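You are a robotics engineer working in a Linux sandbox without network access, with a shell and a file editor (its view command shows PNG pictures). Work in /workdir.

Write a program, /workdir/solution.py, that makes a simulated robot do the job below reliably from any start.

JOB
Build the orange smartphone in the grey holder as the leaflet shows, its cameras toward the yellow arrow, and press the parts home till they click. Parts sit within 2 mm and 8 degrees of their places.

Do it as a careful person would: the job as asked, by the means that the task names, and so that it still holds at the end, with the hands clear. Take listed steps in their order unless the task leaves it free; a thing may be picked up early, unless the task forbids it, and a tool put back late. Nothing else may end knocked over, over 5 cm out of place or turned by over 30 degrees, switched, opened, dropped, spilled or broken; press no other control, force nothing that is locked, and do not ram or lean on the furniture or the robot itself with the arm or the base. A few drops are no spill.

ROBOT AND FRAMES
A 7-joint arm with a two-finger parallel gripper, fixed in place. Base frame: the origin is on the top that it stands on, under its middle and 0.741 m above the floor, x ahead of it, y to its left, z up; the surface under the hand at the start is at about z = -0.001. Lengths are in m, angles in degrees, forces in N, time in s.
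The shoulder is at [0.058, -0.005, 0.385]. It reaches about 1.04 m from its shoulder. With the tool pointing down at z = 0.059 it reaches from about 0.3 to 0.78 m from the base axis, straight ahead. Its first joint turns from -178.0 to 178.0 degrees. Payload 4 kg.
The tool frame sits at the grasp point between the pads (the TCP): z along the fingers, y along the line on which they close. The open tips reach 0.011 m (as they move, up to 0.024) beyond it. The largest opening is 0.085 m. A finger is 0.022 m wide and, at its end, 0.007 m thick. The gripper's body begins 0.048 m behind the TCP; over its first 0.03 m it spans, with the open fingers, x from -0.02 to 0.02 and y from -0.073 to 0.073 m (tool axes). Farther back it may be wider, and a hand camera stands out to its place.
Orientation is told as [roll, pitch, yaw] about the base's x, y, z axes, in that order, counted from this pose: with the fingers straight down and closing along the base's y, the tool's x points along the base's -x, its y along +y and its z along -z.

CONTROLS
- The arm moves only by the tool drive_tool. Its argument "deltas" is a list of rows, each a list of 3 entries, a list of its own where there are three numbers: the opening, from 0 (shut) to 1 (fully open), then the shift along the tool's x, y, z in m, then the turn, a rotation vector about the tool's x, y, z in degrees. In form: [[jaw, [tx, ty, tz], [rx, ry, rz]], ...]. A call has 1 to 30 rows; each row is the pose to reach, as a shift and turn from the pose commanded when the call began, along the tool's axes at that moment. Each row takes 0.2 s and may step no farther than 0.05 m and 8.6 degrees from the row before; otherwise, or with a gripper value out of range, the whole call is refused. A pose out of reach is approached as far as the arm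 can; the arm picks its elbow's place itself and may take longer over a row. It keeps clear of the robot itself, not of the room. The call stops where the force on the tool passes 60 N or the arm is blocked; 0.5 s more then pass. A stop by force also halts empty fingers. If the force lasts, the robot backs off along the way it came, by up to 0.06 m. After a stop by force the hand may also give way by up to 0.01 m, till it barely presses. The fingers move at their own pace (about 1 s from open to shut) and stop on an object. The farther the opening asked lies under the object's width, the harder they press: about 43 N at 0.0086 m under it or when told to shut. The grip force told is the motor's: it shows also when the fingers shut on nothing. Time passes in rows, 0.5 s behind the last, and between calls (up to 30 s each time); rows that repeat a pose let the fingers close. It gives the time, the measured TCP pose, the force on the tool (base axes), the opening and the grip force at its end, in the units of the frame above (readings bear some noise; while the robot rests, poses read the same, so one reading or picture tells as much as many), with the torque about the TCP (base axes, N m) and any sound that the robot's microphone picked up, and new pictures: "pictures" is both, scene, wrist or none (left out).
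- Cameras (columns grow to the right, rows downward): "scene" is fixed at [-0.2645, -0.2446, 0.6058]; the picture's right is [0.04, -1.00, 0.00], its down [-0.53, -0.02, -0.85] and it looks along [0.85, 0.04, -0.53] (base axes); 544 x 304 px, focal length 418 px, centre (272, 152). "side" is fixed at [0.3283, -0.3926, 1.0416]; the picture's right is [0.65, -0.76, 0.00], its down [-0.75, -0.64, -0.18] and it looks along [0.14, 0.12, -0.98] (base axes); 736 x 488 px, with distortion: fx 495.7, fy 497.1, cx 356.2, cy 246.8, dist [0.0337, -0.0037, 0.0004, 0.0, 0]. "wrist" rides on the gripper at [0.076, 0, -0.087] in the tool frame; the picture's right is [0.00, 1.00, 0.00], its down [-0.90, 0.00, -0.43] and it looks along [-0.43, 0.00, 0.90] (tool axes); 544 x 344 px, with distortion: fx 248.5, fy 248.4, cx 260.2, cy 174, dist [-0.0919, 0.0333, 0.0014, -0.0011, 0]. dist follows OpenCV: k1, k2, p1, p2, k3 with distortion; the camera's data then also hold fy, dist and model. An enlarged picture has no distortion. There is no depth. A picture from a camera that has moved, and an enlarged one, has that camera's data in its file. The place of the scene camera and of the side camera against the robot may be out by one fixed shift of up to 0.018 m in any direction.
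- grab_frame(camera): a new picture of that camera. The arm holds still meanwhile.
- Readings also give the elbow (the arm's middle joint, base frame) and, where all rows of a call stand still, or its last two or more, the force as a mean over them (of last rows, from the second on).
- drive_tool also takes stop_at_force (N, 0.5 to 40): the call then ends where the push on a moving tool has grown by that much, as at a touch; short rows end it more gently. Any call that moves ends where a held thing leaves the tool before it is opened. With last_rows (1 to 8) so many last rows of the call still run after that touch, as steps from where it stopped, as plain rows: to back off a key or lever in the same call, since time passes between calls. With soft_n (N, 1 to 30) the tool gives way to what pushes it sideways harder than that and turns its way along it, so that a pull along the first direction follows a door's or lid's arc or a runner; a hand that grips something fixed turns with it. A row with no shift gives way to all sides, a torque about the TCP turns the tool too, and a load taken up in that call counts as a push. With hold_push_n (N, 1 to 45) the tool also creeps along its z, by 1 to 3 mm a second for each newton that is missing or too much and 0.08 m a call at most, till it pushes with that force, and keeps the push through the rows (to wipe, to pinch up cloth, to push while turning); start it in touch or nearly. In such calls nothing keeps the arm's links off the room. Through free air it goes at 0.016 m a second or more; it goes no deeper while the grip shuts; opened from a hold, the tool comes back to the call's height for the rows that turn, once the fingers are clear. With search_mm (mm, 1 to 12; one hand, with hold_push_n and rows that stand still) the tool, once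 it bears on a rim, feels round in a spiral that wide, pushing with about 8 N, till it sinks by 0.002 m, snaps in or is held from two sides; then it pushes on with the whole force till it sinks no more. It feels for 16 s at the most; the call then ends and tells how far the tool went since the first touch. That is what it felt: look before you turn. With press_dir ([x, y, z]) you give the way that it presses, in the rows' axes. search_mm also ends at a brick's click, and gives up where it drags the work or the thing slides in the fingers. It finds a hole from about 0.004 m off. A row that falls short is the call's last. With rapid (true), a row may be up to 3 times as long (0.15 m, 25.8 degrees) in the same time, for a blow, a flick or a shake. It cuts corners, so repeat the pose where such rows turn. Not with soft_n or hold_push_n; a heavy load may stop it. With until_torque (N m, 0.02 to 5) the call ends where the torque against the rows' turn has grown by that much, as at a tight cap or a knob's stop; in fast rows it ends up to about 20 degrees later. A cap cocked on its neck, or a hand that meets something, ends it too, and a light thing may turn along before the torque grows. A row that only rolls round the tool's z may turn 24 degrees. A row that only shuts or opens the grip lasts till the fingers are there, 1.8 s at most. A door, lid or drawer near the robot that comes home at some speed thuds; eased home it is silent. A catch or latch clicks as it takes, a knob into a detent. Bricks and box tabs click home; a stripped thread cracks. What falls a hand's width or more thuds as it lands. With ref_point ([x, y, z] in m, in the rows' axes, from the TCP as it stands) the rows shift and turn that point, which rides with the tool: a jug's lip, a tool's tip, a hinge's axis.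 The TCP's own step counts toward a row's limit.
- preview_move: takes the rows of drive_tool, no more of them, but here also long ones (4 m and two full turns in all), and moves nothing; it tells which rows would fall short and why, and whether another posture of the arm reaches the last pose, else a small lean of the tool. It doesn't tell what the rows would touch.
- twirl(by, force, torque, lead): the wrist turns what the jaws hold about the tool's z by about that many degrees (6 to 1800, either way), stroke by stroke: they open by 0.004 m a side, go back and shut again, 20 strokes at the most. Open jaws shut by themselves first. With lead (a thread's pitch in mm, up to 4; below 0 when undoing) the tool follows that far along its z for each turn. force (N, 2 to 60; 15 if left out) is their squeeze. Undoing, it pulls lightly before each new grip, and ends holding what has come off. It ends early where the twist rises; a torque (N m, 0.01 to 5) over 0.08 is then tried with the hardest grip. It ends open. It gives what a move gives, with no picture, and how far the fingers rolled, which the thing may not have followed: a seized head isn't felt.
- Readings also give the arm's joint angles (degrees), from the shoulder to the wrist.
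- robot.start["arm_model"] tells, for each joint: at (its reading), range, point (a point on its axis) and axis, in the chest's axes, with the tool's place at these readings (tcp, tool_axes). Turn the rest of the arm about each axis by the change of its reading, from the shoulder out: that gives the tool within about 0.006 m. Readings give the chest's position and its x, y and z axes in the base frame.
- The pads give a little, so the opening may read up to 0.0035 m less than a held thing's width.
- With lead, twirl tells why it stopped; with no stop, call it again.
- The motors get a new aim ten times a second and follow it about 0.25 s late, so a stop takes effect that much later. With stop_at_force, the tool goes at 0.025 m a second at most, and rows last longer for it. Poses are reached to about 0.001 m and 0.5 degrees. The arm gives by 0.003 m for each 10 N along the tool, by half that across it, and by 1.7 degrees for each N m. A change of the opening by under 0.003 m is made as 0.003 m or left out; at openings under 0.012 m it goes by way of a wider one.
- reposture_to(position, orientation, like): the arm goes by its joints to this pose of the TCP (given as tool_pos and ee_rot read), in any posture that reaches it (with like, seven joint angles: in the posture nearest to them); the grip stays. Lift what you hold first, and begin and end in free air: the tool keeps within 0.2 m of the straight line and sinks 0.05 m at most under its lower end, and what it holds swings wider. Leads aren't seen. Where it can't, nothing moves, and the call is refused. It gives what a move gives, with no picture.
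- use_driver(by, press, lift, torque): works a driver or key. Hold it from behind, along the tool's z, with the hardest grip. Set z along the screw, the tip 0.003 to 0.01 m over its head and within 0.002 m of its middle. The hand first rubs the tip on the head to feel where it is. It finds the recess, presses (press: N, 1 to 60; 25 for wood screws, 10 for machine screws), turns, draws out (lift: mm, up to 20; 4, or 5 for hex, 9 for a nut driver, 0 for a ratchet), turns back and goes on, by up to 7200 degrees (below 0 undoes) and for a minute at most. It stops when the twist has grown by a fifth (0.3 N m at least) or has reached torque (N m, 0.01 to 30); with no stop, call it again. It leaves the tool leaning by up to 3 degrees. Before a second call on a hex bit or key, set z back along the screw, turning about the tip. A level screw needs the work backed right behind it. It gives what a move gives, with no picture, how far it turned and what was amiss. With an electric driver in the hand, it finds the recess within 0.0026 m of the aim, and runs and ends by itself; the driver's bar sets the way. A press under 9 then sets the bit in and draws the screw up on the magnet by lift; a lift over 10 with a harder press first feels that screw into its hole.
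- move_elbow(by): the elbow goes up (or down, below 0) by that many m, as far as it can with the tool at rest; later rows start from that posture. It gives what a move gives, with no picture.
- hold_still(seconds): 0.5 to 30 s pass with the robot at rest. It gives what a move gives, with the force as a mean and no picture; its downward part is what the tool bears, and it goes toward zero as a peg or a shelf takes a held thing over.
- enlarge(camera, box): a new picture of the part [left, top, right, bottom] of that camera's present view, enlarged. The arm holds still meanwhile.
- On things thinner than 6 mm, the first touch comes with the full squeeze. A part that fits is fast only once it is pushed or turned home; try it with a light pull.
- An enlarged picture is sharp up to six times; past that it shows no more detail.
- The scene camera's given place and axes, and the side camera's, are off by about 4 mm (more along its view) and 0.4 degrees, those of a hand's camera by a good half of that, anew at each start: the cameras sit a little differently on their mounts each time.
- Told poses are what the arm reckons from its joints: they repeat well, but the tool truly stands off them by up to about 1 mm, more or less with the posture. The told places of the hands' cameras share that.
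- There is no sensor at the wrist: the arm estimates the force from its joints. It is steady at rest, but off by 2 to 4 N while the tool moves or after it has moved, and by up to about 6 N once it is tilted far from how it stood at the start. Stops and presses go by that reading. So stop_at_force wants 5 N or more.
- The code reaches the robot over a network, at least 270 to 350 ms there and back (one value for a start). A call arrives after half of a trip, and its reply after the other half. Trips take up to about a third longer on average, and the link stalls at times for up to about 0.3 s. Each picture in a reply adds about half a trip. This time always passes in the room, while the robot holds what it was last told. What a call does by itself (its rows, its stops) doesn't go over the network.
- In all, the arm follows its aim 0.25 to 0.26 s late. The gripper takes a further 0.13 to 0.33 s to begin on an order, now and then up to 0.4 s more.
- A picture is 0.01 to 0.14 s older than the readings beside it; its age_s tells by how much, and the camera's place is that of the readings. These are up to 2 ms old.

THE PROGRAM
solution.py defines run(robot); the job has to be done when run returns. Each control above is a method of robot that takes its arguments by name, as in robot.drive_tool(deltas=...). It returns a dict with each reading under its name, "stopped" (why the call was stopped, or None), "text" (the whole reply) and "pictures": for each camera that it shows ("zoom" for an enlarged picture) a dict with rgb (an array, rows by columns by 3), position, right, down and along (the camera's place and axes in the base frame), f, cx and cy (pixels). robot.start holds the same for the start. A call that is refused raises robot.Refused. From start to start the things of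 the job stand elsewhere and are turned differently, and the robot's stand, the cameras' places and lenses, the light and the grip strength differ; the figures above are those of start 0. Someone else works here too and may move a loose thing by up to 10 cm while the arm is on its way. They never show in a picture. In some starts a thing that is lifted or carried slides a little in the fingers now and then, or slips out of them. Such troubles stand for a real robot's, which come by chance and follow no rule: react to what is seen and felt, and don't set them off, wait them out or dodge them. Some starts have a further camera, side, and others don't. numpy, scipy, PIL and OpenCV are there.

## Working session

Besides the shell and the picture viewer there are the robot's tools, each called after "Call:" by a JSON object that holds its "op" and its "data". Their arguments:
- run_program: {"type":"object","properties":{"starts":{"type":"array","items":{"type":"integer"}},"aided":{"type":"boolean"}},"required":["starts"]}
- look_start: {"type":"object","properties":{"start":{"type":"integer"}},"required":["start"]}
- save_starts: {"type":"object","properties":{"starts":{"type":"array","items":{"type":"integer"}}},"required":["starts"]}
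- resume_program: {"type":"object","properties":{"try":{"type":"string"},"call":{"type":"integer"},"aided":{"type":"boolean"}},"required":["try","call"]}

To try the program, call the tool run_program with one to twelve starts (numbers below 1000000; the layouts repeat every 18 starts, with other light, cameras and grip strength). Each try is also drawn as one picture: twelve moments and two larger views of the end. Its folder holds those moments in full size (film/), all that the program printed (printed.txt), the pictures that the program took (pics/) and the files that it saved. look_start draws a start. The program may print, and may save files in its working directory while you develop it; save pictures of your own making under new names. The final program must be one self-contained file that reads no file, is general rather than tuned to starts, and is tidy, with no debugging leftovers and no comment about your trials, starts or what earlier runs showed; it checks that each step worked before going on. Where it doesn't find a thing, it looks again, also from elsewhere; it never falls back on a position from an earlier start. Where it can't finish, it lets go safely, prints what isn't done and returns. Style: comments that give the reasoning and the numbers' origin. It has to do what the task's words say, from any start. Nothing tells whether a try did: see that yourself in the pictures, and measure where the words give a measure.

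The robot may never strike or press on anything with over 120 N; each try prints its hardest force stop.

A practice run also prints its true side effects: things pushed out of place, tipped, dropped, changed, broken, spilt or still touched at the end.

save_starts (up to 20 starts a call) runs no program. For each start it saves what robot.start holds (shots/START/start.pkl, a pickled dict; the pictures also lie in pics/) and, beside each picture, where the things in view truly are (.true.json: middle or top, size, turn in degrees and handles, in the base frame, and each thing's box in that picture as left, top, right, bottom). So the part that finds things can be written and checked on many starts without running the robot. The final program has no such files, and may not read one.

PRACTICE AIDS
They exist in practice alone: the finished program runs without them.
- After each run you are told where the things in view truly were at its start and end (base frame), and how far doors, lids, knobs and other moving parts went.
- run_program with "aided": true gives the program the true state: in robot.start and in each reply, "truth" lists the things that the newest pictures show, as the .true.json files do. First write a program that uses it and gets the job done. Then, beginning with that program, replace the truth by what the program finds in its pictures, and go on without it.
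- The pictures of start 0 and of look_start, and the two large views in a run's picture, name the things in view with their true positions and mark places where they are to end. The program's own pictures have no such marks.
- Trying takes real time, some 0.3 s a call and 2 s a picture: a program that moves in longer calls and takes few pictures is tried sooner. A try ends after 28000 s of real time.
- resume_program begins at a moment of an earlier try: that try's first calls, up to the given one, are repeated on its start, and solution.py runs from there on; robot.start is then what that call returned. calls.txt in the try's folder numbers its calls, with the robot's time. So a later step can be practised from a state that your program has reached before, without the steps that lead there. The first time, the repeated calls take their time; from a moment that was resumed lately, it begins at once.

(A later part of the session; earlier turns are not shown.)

Call:
{"op": "run_program", "data": {"starts": [89,90,91,92,93,94,95,96,97,98,99,100], "aided": true}}

```text
start 89: the program ran to its end; ended at 935 s after 404 calls; force stops 0; side effects: none; picture: runs/082_start89/film.png
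truly, at the start (base frame, m): small phone frame middle [0.424, 0.04, 0.005], turned -37.0 degrees; phone earpiece middle [0.509, 0.202, 0.005], turned -37.0 degrees; headphone jack middle [0.437, 0.256, 0.006], turned -37.0 degrees; sim reader middle [0.399, 0.129, 0.005], turned -37.0 degrees; memory card reader middle [0.362, 0.157, 0.005], turned -37.0 degrees; vibration motor middle [0.365, 0.085, 0.005], turned -37.0 degrees; phone loudspeaker middle [0.628, -0.124, 0.006], turned -31.0 degrees; rear camera middle [0.546, 0.174, 0.006], turned -37.0 degrees; front camera middle [0.472, 0.23, 0.006], turned -37.0 degrees; small main board middle [0.495, 0.137, 0.005], turned -37.0 degrees; large shield middle [0.439, 0.179, 0.005], turned -37.0 degrees; small shield middle [0.4, 0.21, 0.005], turned -37.0 degrees; charging port board middle [0.305, 0.068, 0.006], turned -37.0 degrees; small phone battery middle [0.596, -0.192, 0.006], turned -31.0 degrees; wide board bracket middle [0.742, -0.055, -0.001], turned -85.0 degrees; narrow antenna bracket middle [0.724, -0.006, 0.003], turned -31.0 degrees
truly, at the end (base frame, m): small phone frame middle [0.576, 0.004, 0.018], turned -33.0 degrees; phone earpiece middle [0.485, 0.178, -0.002], turned -149.0 degrees; headphone jack middle [0.49, -0.085, -0.005], turned -126.0 degrees; sim reader middle [0.673, -0.101, -0.002], turned -81.0 degrees; memory card reader middle [0.617, -0.054, -0.006], turned -166.0 degrees; vibration motor middle [0.405, -0.039, -0.002], turned 78.0 degrees; phone loudspeaker middle [0.549, 0.119, -0.002], turned 171.0 degrees; rear camera middle [0.654, -0.001, -0.005], turned 30.0 degrees; front camera middle [0.5, -0.223, -0.003], turned -55.0 degrees; small main board middle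 [0.495, 0.137, 0.005], turned -37.0 degrees; large shield middle [0.523, -0.053, 0.004], turned -39.0 degrees; small shield middle [0.503, 0.02, -0.006], turned 113.0 degrees; charging port board middle [0.664, -0.028, -0.001], turned 165.0 degrees; small phone battery middle [0.596, -0.192, 0.006], turned -31.0 degrees; wide board bracket middle [0.742, -0.055, -0.001], turned -85.0 degrees; narrow antenna bracket middle [0.724, -0.006, 0.003], turned -31.0 degrees
calls 404 real 770 cpu 78

start 90: the program ran to its end; ended at 809 s after 363 calls; force stops 0; side effects: none; picture: runs/082_start90/film.png
truly, at the start (base frame, m): small phone frame middle [0.416, -0.206, 0.011], turned -24.0 degrees; phone earpiece middle [0.461, -0.029, 0.011], turned -24.0 degrees; headphone jack middle [0.379, 0.008, 0.011], turned -24.0 degrees; sim reader middle [0.37, -0.125, 0.01], turned -24.0 degrees; memory card reader middle [0.328, -0.107, 0.01], turned -24.0 degrees; vibration motor middle [0.348, -0.176, 0.011], turned -24.0 degrees; phone loudspeaker middle [0.58, -0.348, 0.011], turned -55.0 degrees; rear camera middle [0.503, -0.047, 0.011], turned -24.0 degrees; front camera middle [0.419, -0.01, 0.011], turned -24.0 degrees; small main board middle [0.462, -0.095, 0.01], turned -24.0 degrees; large shield middle [0.398, -0.067, 0.01], turned -24.0 degrees; small shield middle [0.353, -0.046, 0.01], turned -24.0 degrees; charging port board middle [0.293, -0.206, 0.011], turned -24.0 degrees; small phone battery middle [0.522, -0.396, 0.011], turned -55.0 degrees; wide board bracket middle [0.625, -0.423, 0.002], turned -17.0 degrees; narrow antenna bracket middle [0.716, -0.28, 0.008], turned -55.0 degrees
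truly, at the end (base frame, m): small phone frame middle [0.592, -0.197, 0.024], turned -50.0 degrees; phone earpiece middle [0.44, -0.055, 0.004], turned -120.0 degrees; headphone jack middle [0.363, 0.074, 0.0], turned 54.0 degrees; sim reader middle [0.512, -0.169, -0.001], turned -18.0 degrees; memory card reader middle [0.455, -0.269, -0.001], turned -65.0 degrees; vibration motor middle [0.318, -0.164, 0.004], turned -121.0 degrees; phone loudspeaker middle [0.507, -0.161, 0.004], turned 143.0 degrees; rear camera middle [0.495, -0.163, 0.0], turned -89.0 degrees; front camera middle [0.422, -0.003, 0.006], turned -24.0 degrees; small main board middle [0.462, -0.095, 0.01], turned -24.0 degrees; large shield middle [0.378, -0.058, 0.003], turned -112.0 degrees; small shield middle [0.576, -0.192, 0.026], turned -57.0 degrees; charging port board middle [0.504, -0.136, 0.003], turned -58.0 degrees; small phone battery middle [0.522, -0.396, 0.011], turned -55.0 degrees; wide board bracket middle [0.625, -0.423, 0.002], turned -17.0 degrees; narrow antenna bracket middle [0.716, -0.28, 0.008], turned -55.0 degrees
calls 363 real 661 cpu 55

start 91: the program ran to its end; ended at 924 s after 388 calls; force stops 0; side effects: none; picture: runs/082_start91/film.png
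truly, at the start (base frame, m): small phone frame middle [0.408, -0.133, 0.005], turned -44.0 degrees; phone earpiece middle [0.511, 0.018, 0.005], turned -44.0 degrees; headphone jack middle [0.446, 0.08, 0.005], turned -44.0 degrees; sim reader middle [0.392, -0.042, 0.004], turned -44.0 degrees; memory card reader middle [0.359, -0.01, 0.004], turned -44.0 degrees; vibration motor middle [0.354, -0.082, 0.005], turned -44.0 degrees; phone loudspeaker middle [0.5, -0.406, 0.005], turned -60.0 degrees; rear camera middle [0.544, -0.014, 0.005], turned -44.0 degrees; front camera middle [0.478, 0.049, 0.005], turned -44.0 degrees; small main board middle [0.489, -0.045, 0.004], turned -44.0 degrees; large shield middle [0.439, 0.003, 0.004], turned -44.0 degrees; small shield middle [0.403, 0.038, 0.004], turned -44.0 degrees; charging port board middle [0.292, -0.092, 0.005], turned -44.0 degrees; small phone battery middle [0.439, -0.45, 0.005], turned -60.0 degrees; wide board bracket middle [0.411, -0.304, -0.006], turned 153.0 degrees; narrow antenna bracket middle [0.641, -0.35, 0.002], turned -60.0 degrees
truly, at the end (base frame, m): small phone frame middle [0.525, -0.228, 0.018], turned -57.0 degrees; phone earpiece middle [0.511, -0.228, 0.02], turned 154.0 degrees; headphone jack middle [0.46, -0.308, -0.006], turned 41.0 degrees; sim reader middle [0.423, -0.081, -0.003], turned -37.0 degrees; memory card reader middle [0.649, -0.203, -0.007], turned 35.0 degrees; vibration motor middle [0.41, -0.335, -0.003], turned -128.0 degrees; phone loudspeaker middle [0.428, -0.155, -0.002], turned -127.0 degrees; rear camera middle [0.602, -0.298, -0.006], turned 35.0 degrees; front camera middle [0.549, -0.227, 0.022], turned 79.0 degrees; small main board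 middle [0.489, -0.045, 0.004], turned -44.0 degrees; large shield middle [0.463, -0.275, 0.003], turned 113.0 degrees; small shield middle [0.384, 0.001, -0.003], turned 109.0 degrees; charging port board middle [0.615, -0.331, 0.002], turned 104.0 degrees; small phone battery middle [0.439, -0.45, 0.005], turned -60.0 degrees; wide board bracket middle [0.41, -0.305, -0.006], turned 151.0 degrees; narrow antenna bracket middle [0.641, -0.35, 0.002], turned -60.0 degrees
calls 388 real 750 cpu 75

start 92: the program ran to its end; ended at 888 s after 380 calls; force stops 0; side effects: none; picture: runs/082_start92/film.png
truly, at the start (base frame, m): small phone frame middle [0.473, 0.1, 0.009], turned 3.0 degrees; phone earpiece middle [0.434, 0.278, 0.009], turned 3.0 degrees; headphone jack middle [0.344, 0.273, 0.009], turned 3.0 degrees; sim reader middle [0.397, 0.151, 0.008], turned 3.0 degrees; memory card reader middle [0.351, 0.148, 0.008], turned 3.0 degrees; vibration motor middle [0.399, 0.096, 0.009], turned 3.0 degrees; phone loudspeaker middle [0.706, 0.151, 0.009], turned -16.0 degrees; rear camera middle [0.48, 0.28, 0.009], turned 3.0 degrees; front camera middle [0.388, 0.275, 0.009], turned 3.0 degrees; small main board middle [0.465, 0.219, 0.008], turned 3.0 degrees; large shield middle [0.395, 0.216, 0.008], turned 3.0 degrees; small shield middle [0.345, 0.213, 0.008], turned 3.0 degrees; charging port board middle [0.364, 0.044, 0.009], turned 3.0 degrees; small phone battery middle [0.692, 0.077, 0.009], turned -16.0 degrees; wide board bracket middle [0.686, 0.257, 0.005], turned 145.0 degrees; narrow antenna bracket middle [0.768, 0.289, 0.006], turned -16.0 degrees
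truly, at the end (base frame, m): small phone frame middle [0.607, 0.19, 0.022], turned -11.0 degrees; phone earpiece middle [0.578, 0.056, -0.002], turned -110.0 degrees; headphone jack middle [0.497, 0.109, 0.003], turned 22.0 degrees; sim reader middle [0.505, 0.14, 0.001], turned -5.0 degrees; memory card reader middle [0.486, 0.137, 0.008], turned -86.0 degrees; vibration motor middle [0.631, 0.285, -0.002], turned 158.0 degrees; phone loudspeaker middle [0.677, 0.162, 0.002], turned -116.0 degrees; rear camera middle [0.607, 0.245, 0.026], turned -162.0 degrees; front camera middle [0.565, 0.213, 0.008], turned -179.0 degrees; small main board middle [0.465, 0.219, 0.008], turned 3.0 degrees; large shield middle [0.649, 0.204, 0.016], turned -51.0 degrees; small shield middle [0.475, 0.065, 0.008], turned -177.0 degrees; charging port board middle [0.654, 0.104, 0.0], turned -106.0 degrees; small phone battery middle [0.692, 0.077, 0.009], turned -16.0 degrees; wide board bracket middle [0.686, 0.257, 0.005], turned 145.0 degrees; narrow antenna bracket middle [0.768, 0.289, 0.006], turned -16.0 degrees
calls 380 real 679 cpu 48

start 93: the program ran to its end; ended at 1066 s after 469 calls; force stops 0; side effects: none; picture: runs/082_start93/film.png
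truly, at the start (base frame, m): small phone frame middle [0.315, 0.206, 0.009], turned -117.0 degrees; phone earpiece middle [0.489, 0.153, 0.008], turned -117.0 degrees; headphone jack middle [0.529, 0.233, 0.009], turned -117.0 degrees; sim reader middle [0.397, 0.248, 0.008], turned -117.0 degrees; memory card reader middle [0.418, 0.289, 0.008], turned -117.0 degrees; vibration motor middle [0.348, 0.272, 0.008], turned -117.0 degrees; phone loudspeaker middle [0.309, -0.073, 0.009], turned -123.0 degrees; rear camera middle [0.469, 0.111, 0.009], turned -117.0 degrees; front camera middle [0.51, 0.194, 0.009], turned -117.0 degrees; small main board middle [0.423, 0.154, 0.008], turned -117.0 degrees; large shield middle [0.454, 0.217, 0.008], turned -117.0 degrees; small shield middle [0.477, 0.262, 0.008], turned -117.0 degrees; charging port board middle [0.32, 0.329, 0.009], turned -117.0 degrees; small phone battery middle [0.242, -0.038, 0.009], turned -123.0 degrees; wide board bracket middle [0.491, -0.055, -0.002], turned -138.0 degrees; narrow antenna bracket middle [0.422, -0.174, 0.006], turned -123.0 degrees
truly, at the end (base frame, m): small phone frame middle [0.391, 0.014, 0.022], turned -123.0 degrees; phone earpiece middle [0.337, -0.029, -0.003], turned -31.0 degrees; headphone jack middle [0.362, -0.005, 0.008], turned -102.0 degrees; sim reader middle [0.404, 0.032, 0.025], turned 149.0 degrees; memory card reader middle [0.413, 0.054, 0.007], turned 36.0 degrees; vibration motor middle [0.368, -0.016, 0.007], turned -102.0 degrees; phone loudspeaker middle [0.434, 0.072, -0.002], turned -100.0 degrees; rear camera middle [0.354, 0.033, 0.026], turned 14.0 degrees; front camera middle [0.452, 0.056, -0.002], turned 38.0 degrees; small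 main board middle [0.423, 0.154, 0.008], turned -117.0 degrees; large shield middle [0.353, 0.113, -0.003], turned -170.0 degrees; small shield middle [0.479, 0.221, 0.001], turned -78.0 degrees; charging port board middle [0.29, 0.333, 0.002], turned -137.0 degrees; small phone battery middle [0.242, -0.038, 0.009], turned -123.0 degrees; wide board bracket middle [0.491, -0.055, -0.002], turned -138.0 degrees; narrow antenna bracket middle [0.422, -0.174, 0.006], turned -123.0 degrees
calls 469 real 841 cpu 80

start 94: the program ran to its end; ended at 868 s after 419 calls; force stops 0; side effects: none; picture: runs/082_start94/film.png
truly, at the start (base frame, m): small phone frame middle [0.199, -0.34, 0.007], turned -63.0 degrees; phone earpiece middle [0.346, -0.231, 0.007], turned -63.0 degrees; headphone jack middle [0.305, -0.151, 0.007], turned -63.0 degrees; sim reader middle [0.215, -0.249, 0.007], turned -63.0 degrees; memory card reader middle [0.194, -0.208, 0.007], turned -63.0 degrees; vibration motor middle [0.166, -0.274, 0.007], turned -63.0 degrees; phone loudspeaker middle [0.303, -0.548, 0.007], turned -85.0 degrees; rear camera middle [0.367, -0.272, 0.008], turned -63.0 degrees; front camera middle [0.325, -0.19, 0.007], turned -63.0 degrees; small main board middle [0.305, -0.283, 0.007], turned -63.0 degrees; large shield middle [0.273, -0.221, 0.007], turned -63.0 degrees; small shield middle [0.251, -0.176, 0.007], turned -63.0 degrees; charging port board middle [0.104, -0.263, 0.007], turned -63.0 degrees; small phone battery middle [0.229, -0.561, 0.008], turned -85.0 degrees; wide board bracket middle [0.248, -0.462, 0.002], turned 64.0 degrees; narrow antenna bracket middle [0.454, -0.556, 0.004], turned -85.0 degrees
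truly, at the end (base frame, m): 
calls 419 real 728 cpu 69

start 95: the program ran to its end; ended at 863 s after 384 calls; force stops 0; side effects: none; picture: runs/082_start95/film.png
truly, at the start (base frame, m): small phone frame middle [0.406, 0.135, 0.009], turned -123.0 degrees; phone earpiece middle [0.573, 0.062, 0.009], turned -123.0 degrees; headphone jack middle [0.623, 0.137, 0.009], turned -123.0 degrees; sim reader middle [0.493, 0.167, 0.009], turned -123.0 degrees; memory card reader middle [0.518, 0.205, 0.009], turned -123.0 degrees; vibration motor middle [0.447, 0.197, 0.009], turned -123.0 degrees; phone loudspeaker middle [0.267, -0.075, 0.009], turned -137.0 degrees; rear camera middle [0.548, 0.023, 0.009], turned -123.0 degrees; front camera middle [0.598, 0.1, 0.009], turned -123.0 degrees; small main board middle [0.508, 0.071, 0.008], turned -123.0 degrees; large shield middle [0.546, 0.13, 0.008], turned -123.0 degrees; small shield middle [0.573, 0.172, 0.008], turned -123.0 degrees; charging port board middle [0.425, 0.256, 0.009], turned -123.0 degrees; small phone battery middle [0.211, -0.025, 0.009], turned -137.0 degrees; wide board bracket middle [0.229, 0.088, -0.002], turned -169.0 degrees; narrow antenna bracket middle [0.354, -0.2, 0.006], turned -137.0 degrees
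truly, at the end (base frame, m): small phone frame middle [0.367, -0.023, 0.022], turned -133.0 degrees; phone earpiece middle [0.369, 0.128, 0.002], turned -113.0 degrees; headphone jack middle [0.314, 0.119, -0.002], turned 23.0 degrees; sim reader middle [0.503, -0.09, -0.002], turned -107.0 degrees; memory card reader middle [0.325, -0.122, 0.002], turned 140.0 degrees; vibration motor middle [0.319, -0.091, 0.002], turned -171.0 degrees; phone loudspeaker middle [0.455, 0.039, 0.001], turned 37.0 degrees; rear camera middle [0.591, -0.023, -0.002], turned 12.0 degrees; small main board middle [0.508, 0.071, 0.008], turned -123.0 degrees; large shield middle [0.575, 0.087, 0.001], turned 111.0 degrees; small shield middle [0.405, -0.013, 0.007], turned 44.0 degrees; charging port board middle [0.297, -0.04, 0.004], turned 44.0 degrees; small phone battery middle [0.211, -0.025, 0.009], turned -137.0 degrees; wide board bracket middle [0.229, 0.088, -0.002], turned -169.0 degrees; narrow antenna bracket middle [0.354, -0.2, 0.006], turned -137.0 degrees; orange phone cover middle [0.224, -0.306, 0.0], turned 58.0 degrees
calls 384 real 725 cpu 66

start 96: the program ran to its end; ended at 868 s after 387 calls; force stops 0; side effects: none; picture: runs/082_start96/film.png
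truly, at the start (base frame, m): small phone frame middle [0.39, 0.209, 0.008], turned -122.0 degrees; phone earpiece middle [0.558, 0.138, 0.007], turned -122.0 degrees; headphone jack middle [0.606, 0.214, 0.008], turned -122.0 degrees; sim reader middle [0.476, 0.242, 0.007], turned -122.0 degrees; memory card reader middle [0.501, 0.281, 0.007], turned -122.0 degrees; vibration motor middle [0.43, 0.271, 0.007], turned -122.0 degrees; phone loudspeaker middle [0.302, -0.062, 0.008], turned -124.0 degrees; rear camera middle [0.533, 0.099, 0.008], turned -122.0 degrees; front camera middle [0.583, 0.177, 0.008], turned -122.0 degrees; small main board middle [0.492, 0.146, 0.007], turned -122.0 degrees; large shield middle [0.53, 0.205, 0.007], turned -122.0 degrees; small shield middle [0.557, 0.248, 0.007], turned -122.0 degrees; charging port board middle [0.408, 0.33, 0.008], turned -122.0 degrees; small phone battery middle [0.236, -0.026, 0.008], turned -124.0 degrees; wide board bracket middle [0.403, -0.065, 0.002], turned 4.0 degrees; narrow antenna bracket middle [0.414, -0.164, 0.005], turned -124.0 degrees
truly, at the end (base frame, m): 
calls 387 real 742 cpu 69

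start 97: the program ran to its end; ended at 981 s after 420 calls; force stops 0; side effects: none; picture: runs/082_start97/film.png
truly, at the start (base frame, m): small phone frame middle [0.395, -0.196, 0.007], turned -54.0 degrees; phone earpiece middle [0.522, -0.065, 0.006], turned -54.0 degrees; headphone jack middle [0.469, 0.007, 0.007], turned -54.0 degrees; sim reader middle [0.396, -0.104, 0.006], turned -54.0 degrees; memory card reader middle [0.368, -0.067, 0.006], turned -54.0 degrees; vibration motor middle [0.351, -0.136, 0.006], turned -54.0 degrees; phone loudspeaker middle [0.597, -0.402, 0.007], turned -55.0 degrees; rear camera middle [0.55, -0.102, 0.007], turned -54.0 degrees; front camera middle [0.495, -0.028, 0.007], turned -54.0 degrees; small main board middle [0.491, -0.123, 0.006], turned -54.0 degrees; large shield middle [0.449, -0.067, 0.006], turned -54.0 degrees; small shield middle [0.419, -0.027, 0.006], turned -54.0 degrees; charging port board middle [0.289, -0.135, 0.007], turned -54.0 degrees; small phone battery middle [0.54, -0.451, 0.007], turned -55.0 degrees; wide board bracket middle [0.454, -0.343, -0.004], turned -25.0 degrees; narrow antenna bracket middle [0.733, -0.334, 0.004], turned -55.0 degrees
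truly, at the end (base frame, m): small phone frame middle [0.592, -0.259, 0.02], turned -44.0 degrees; phone earpiece middle [0.518, -0.241, -0.005], turned 154.0 degrees; headphone jack middle [0.481, -0.372, -0.004], turned -161.0 degrees; sim reader middle [0.564, -0.251, 0.023], turned 36.0 degrees; memory card reader middle [0.472, -0.33, -0.005], turned 52.0 degrees; vibration motor middle [0.621, -0.173, 0.005], turned 62.0 degrees; phone loudspeaker middle [0.645, -0.312, -0.004], turned -115.0 degrees; rear camera middle [0.512, -0.22, 0.0], turned -140.0 degrees; front camera middle [0.63, -0.265, 0.006], turned 146.0 degrees; small main board middle [0.491, -0.123, 0.006], turned -54.0 degrees; large shield middle [0.45, -0.09, -0.001], turned -98.0 degrees; small shield middle [0.457, -0.037, -0.001], turned 63.0 degrees; charging port board middle [0.635, -0.241, 0.024], turned 141.0 degrees; small phone battery middle [0.54, -0.451, 0.007], turned -55.0 degrees; wide board bracket middle [0.453, -0.343, -0.004], turned -25.0 degrees; narrow antenna bracket middle [0.733, -0.334, 0.004], turned -55.0 degrees
calls 420 real 797 cpu 74

start 98: the program ran to its end; ended at 972 s after 446 calls; force stops 0; side effects: none; picture: runs/082_start98/film.png
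truly, at the start (base frame, m): small phone frame middle [0.406, 0.128, 0.013], turned -6.0 degrees; phone earpiece middle [0.397, 0.31, 0.013], turned -6.0 degrees; headphone jack middle [0.307, 0.32, 0.013], turned -6.0 degrees; sim reader middle [0.339, 0.191, 0.013], turned -6.0 degrees; memory card reader middle [0.293, 0.196, 0.013], turned -6.0 degrees; vibration motor middle [0.333, 0.136, 0.013], turned -6.0 degrees; phone loudspeaker middle [0.71, 0.199, 0.013], turned 12.0 degrees; rear camera middle [0.442, 0.305, 0.014], turned -6.0 degrees; front camera middle [0.351, 0.315, 0.013], turned -6.0 degrees; small main board middle [0.418, 0.247, 0.012], turned -6.0 degrees; large shield middle [0.348, 0.255, 0.012], turned -6.0 degrees; small shield middle [0.298, 0.261, 0.012], turned -6.0 degrees; charging port board middle [0.289, 0.091, 0.013], turned -6.0 degrees; small phone battery middle [0.732, 0.127, 0.013], turned 12.0 degrees; wide board bracket middle [0.506, 0.365, 0.002], turned -110.0 degrees; narrow antenna bracket middle [0.701, 0.35, 0.01], turned 12.0 degrees
truly, at the end (base frame, m): small phone frame middle [0.576, 0.286, 0.026], turned 3.0 degrees; phone earpiece middle [0.534, 0.325, 0.012], turned -100.0 degrees; headphone jack middle [0.467, 0.292, 0.006], turned -138.0 degrees; sim reader middle [0.508, 0.079, 0.002], turned -72.0 degrees; memory card reader middle [0.429, 0.262, 0.008], turned 73.0 degrees; vibration motor middle [0.541, 0.15, 0.002], turned 135.0 degrees; phone loudspeaker middle [0.743, 0.222, 0.006], turned 15.0 degrees; rear camera middle [0.492, 0.255, 0.003], turned 31.0 degrees; front camera middle [0.52, 0.203, 0.002], turned -4.0 degrees; small main board middle [0.418, 0.247, 0.012], turned -7.0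 degrees; large shield middle [0.306, 0.241, 0.005], turned -61.0 degrees; small shield middle [0.665, 0.248, 0.005], turned -103.0 degrees; charging port board middle [0.522, 0.161, 0.002], turned 161.0 degrees; small phone battery middle [0.732, 0.127, 0.013], turned 12.0 degrees; wide board bracket middle [0.506, 0.365, 0.002], turned -110.0 degrees; narrow antenna bracket middle [0.701, 0.35, 0.01], turned 12.0 degrees
calls 446 real 802 cpu 73

start 99: the program ran to its end; ended at 948 s after 411 calls; force stops 0; side effects: none; picture: runs/082_start99/film.png
truly, at the start (base frame, m): small phone frame middle [0.449, 0.058, 0.006], turned -137.0 degrees; phone earpiece middle [0.595, -0.052, 0.006], turned -137.0 degrees; headphone jack middle [0.66, 0.01, 0.006], turned -137.0 degrees; sim reader middle [0.541, 0.069, 0.005], turned -137.0 degrees; memory card reader middle [0.574, 0.1, 0.005], turned -137.0 degrees; vibration motor middle [0.503, 0.109, 0.006], turned -137.0 degrees; phone loudspeaker middle [0.254, -0.109, 0.006], turned -128.0 degrees; rear camera middle [0.561, -0.084, 0.006], turned -137.0 degrees; front camera middle [0.628, -0.021, 0.006], turned -137.0 degrees; small main board middle [0.533, -0.028, 0.005], turned -137.0 degrees; large shield middle [0.584, 0.02, 0.005], turned -137.0 degrees; small shield middle [0.62, 0.055, 0.005], turned -137.0 degrees; charging port board middle [0.496, 0.171, 0.006], turned -137.0 degrees; small phone battery middle [0.19, -0.069, 0.006], turned -128.0 degrees; wide board bracket middle [0.462, -0.058, 0.002], turned 90.0 degrees; narrow antenna bracket middle [0.359, -0.218, 0.003], turned -128.0 degrees
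truly, at the end (base frame, m): small phone frame middle [0.385, -0.068, 0.019], turned -136.0 degrees; phone earpiece middle [0.593, -0.111, -0.003], turned 160.0 degrees; headphone jack middle [0.29, -0.054, -0.005], turned 5.0 degrees; sim reader middle [0.451, 0.032, 0.005], turned -49.0 degrees; memory card reader middle [0.307, -0.001, -0.006], turned -101.0 degrees; vibration motor middle [0.344, -0.041, 0.021], turned 164.0 degrees; phone loudspeaker middle [0.233, -0.108, -0.001], turned 89.0 degrees; rear camera middle [0.444, -0.047, -0.001], turned -65.0 degrees; front camera middle [0.456, -0.044, -0.005], turned 28.0 degrees; small main board middle [0.533, -0.028, 0.005], turned -137.0 degrees; large shield middle [0.324, -0.212, 0.003], turned -22.0 degrees; small shield middle [0.364, -0.052, 0.021], turned -15.0 degrees; charging port board middle [0.463, 0.217, -0.005], turned 149.0 degrees; small phone battery middle [0.19, -0.069, 0.006], turned -128.0 degrees; wide board bracket middle [0.462, -0.058, 0.002], turned 90.0 degrees; narrow antenna bracket middle [0.359, -0.218, 0.003], turned -128.0 degrees
calls 411 real 736 cpu 54

start 100: the program ran to its end; ended at 1031 s after 444 calls; force stops 0; side effects: none; picture: runs/082_start100/film.png
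truly, at the start (base frame, m): small phone frame middle [0.422, 0.079, 0.007], turned -144.0 degrees; phone earpiece middle [0.552, -0.049, 0.007], turned -144.0 degrees; headphone jack middle [0.625, 0.004, 0.007], turned -144.0 degrees; sim reader middle [0.514, 0.078, 0.007], turned -144.0 degrees; memory card reader middle [0.551, 0.105, 0.007], turned -144.0 degrees; vibration motor middle [0.482, 0.123, 0.007], turned -144.0 degrees; phone loudspeaker middle [0.256, -0.144, 0.007], turned -138.0 degrees; rear camera middle [0.515, -0.076, 0.007], turned -144.0 degrees; front camera middle [0.59, -0.022, 0.007], turned -144.0 degrees; small main board middle [0.494, -0.017, 0.006], turned -144.0 degrees; large shield middle [0.551, 0.025, 0.006], turned -144.0 degrees; small shield middle [0.591, 0.054, 0.006], turned -144.0 degrees; charging port board middle [0.483, 0.186, 0.007], turned -144.0 degrees; small phone battery middle [0.201, -0.093, 0.007], turned -138.0 degrees; wide board bracket middle [0.334, -0.276, 0.005], turned -129.0 degrees; narrow antenna bracket middle [0.34, -0.27, 0.004], turned -138.0 degrees
truly, at the end (base frame, m): small phone frame middle [0.423, 0.079, 0.007], turned -144.0 degrees; phone earpiece middle [0.292, -0.106, -0.004], turned -25.0 degrees; headphone jack middle [0.429, 0.012, 0.005], turned 134.0 degrees; sim reader middle [0.492, 0.109, 0.0], turned -73.0 degrees; memory card reader middle [0.395, -0.042, 0.006], turned 58.0 degrees; vibration motor middle [0.244, -0.067, -0.004], turned 101.0 degrees; phone loudspeaker middle [0.473, -0.165, -0.004], turned -10.0 degrees; rear camera middle [0.443, -0.059, -0.004], turned 16.0 degrees; front camera middle [0.355, -0.168, -0.004], turned -114.0 degrees; small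 main board middle [0.494, -0.017, 0.006], turned -144.0 degrees; large shield middle [0.42, -0.068, 0.007], turned -44.0 degrees; small shield middle [0.229, -0.083, -0.001], turned 41.0 degrees; charging port board middle [0.415, -0.078, 0.006], turned -52.0 degrees; small phone battery middle [0.201, -0.093, 0.007], turned -138.0 degrees; wide board bracket middle [0.334, -0.276, 0.005], turned -129.0 degrees; narrow antenna bracket middle [0.34, -0.27, 0.004], turned -138.0 degrees
calls 444 real 800 cpu 74
```

```bash
cd /workdir; wc src/*; ls runs | tail -30; df -h . | tail -1
```

```text
   67   191  1469 src/1_geometry.py
  236  1910 12799 src/2_kit.py
  291  2063 15073 src/3_vision.py
  223  1500 11560 src/4_arm.py
  329  2750 20299 src/5_bench.py
  630  4806 36972 src/6_job.py
 1776 13220 98172 total
065_start70
065_start71
065_start72
065_start73
065_start74
065_start76
081_start76
081_start77
081_start78
081_start79
081_start80
081_start81
081_start83
081_start84
081_start85
081_start86
081_start87
081_start88
082_start100
082_start89
082_start90
082_start91
082_start92
082_start93
082_start94
082_start95
082_start96
082_start97
082_start98
082_start99
/dev/vda        252G   11G   71G  14% /
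```

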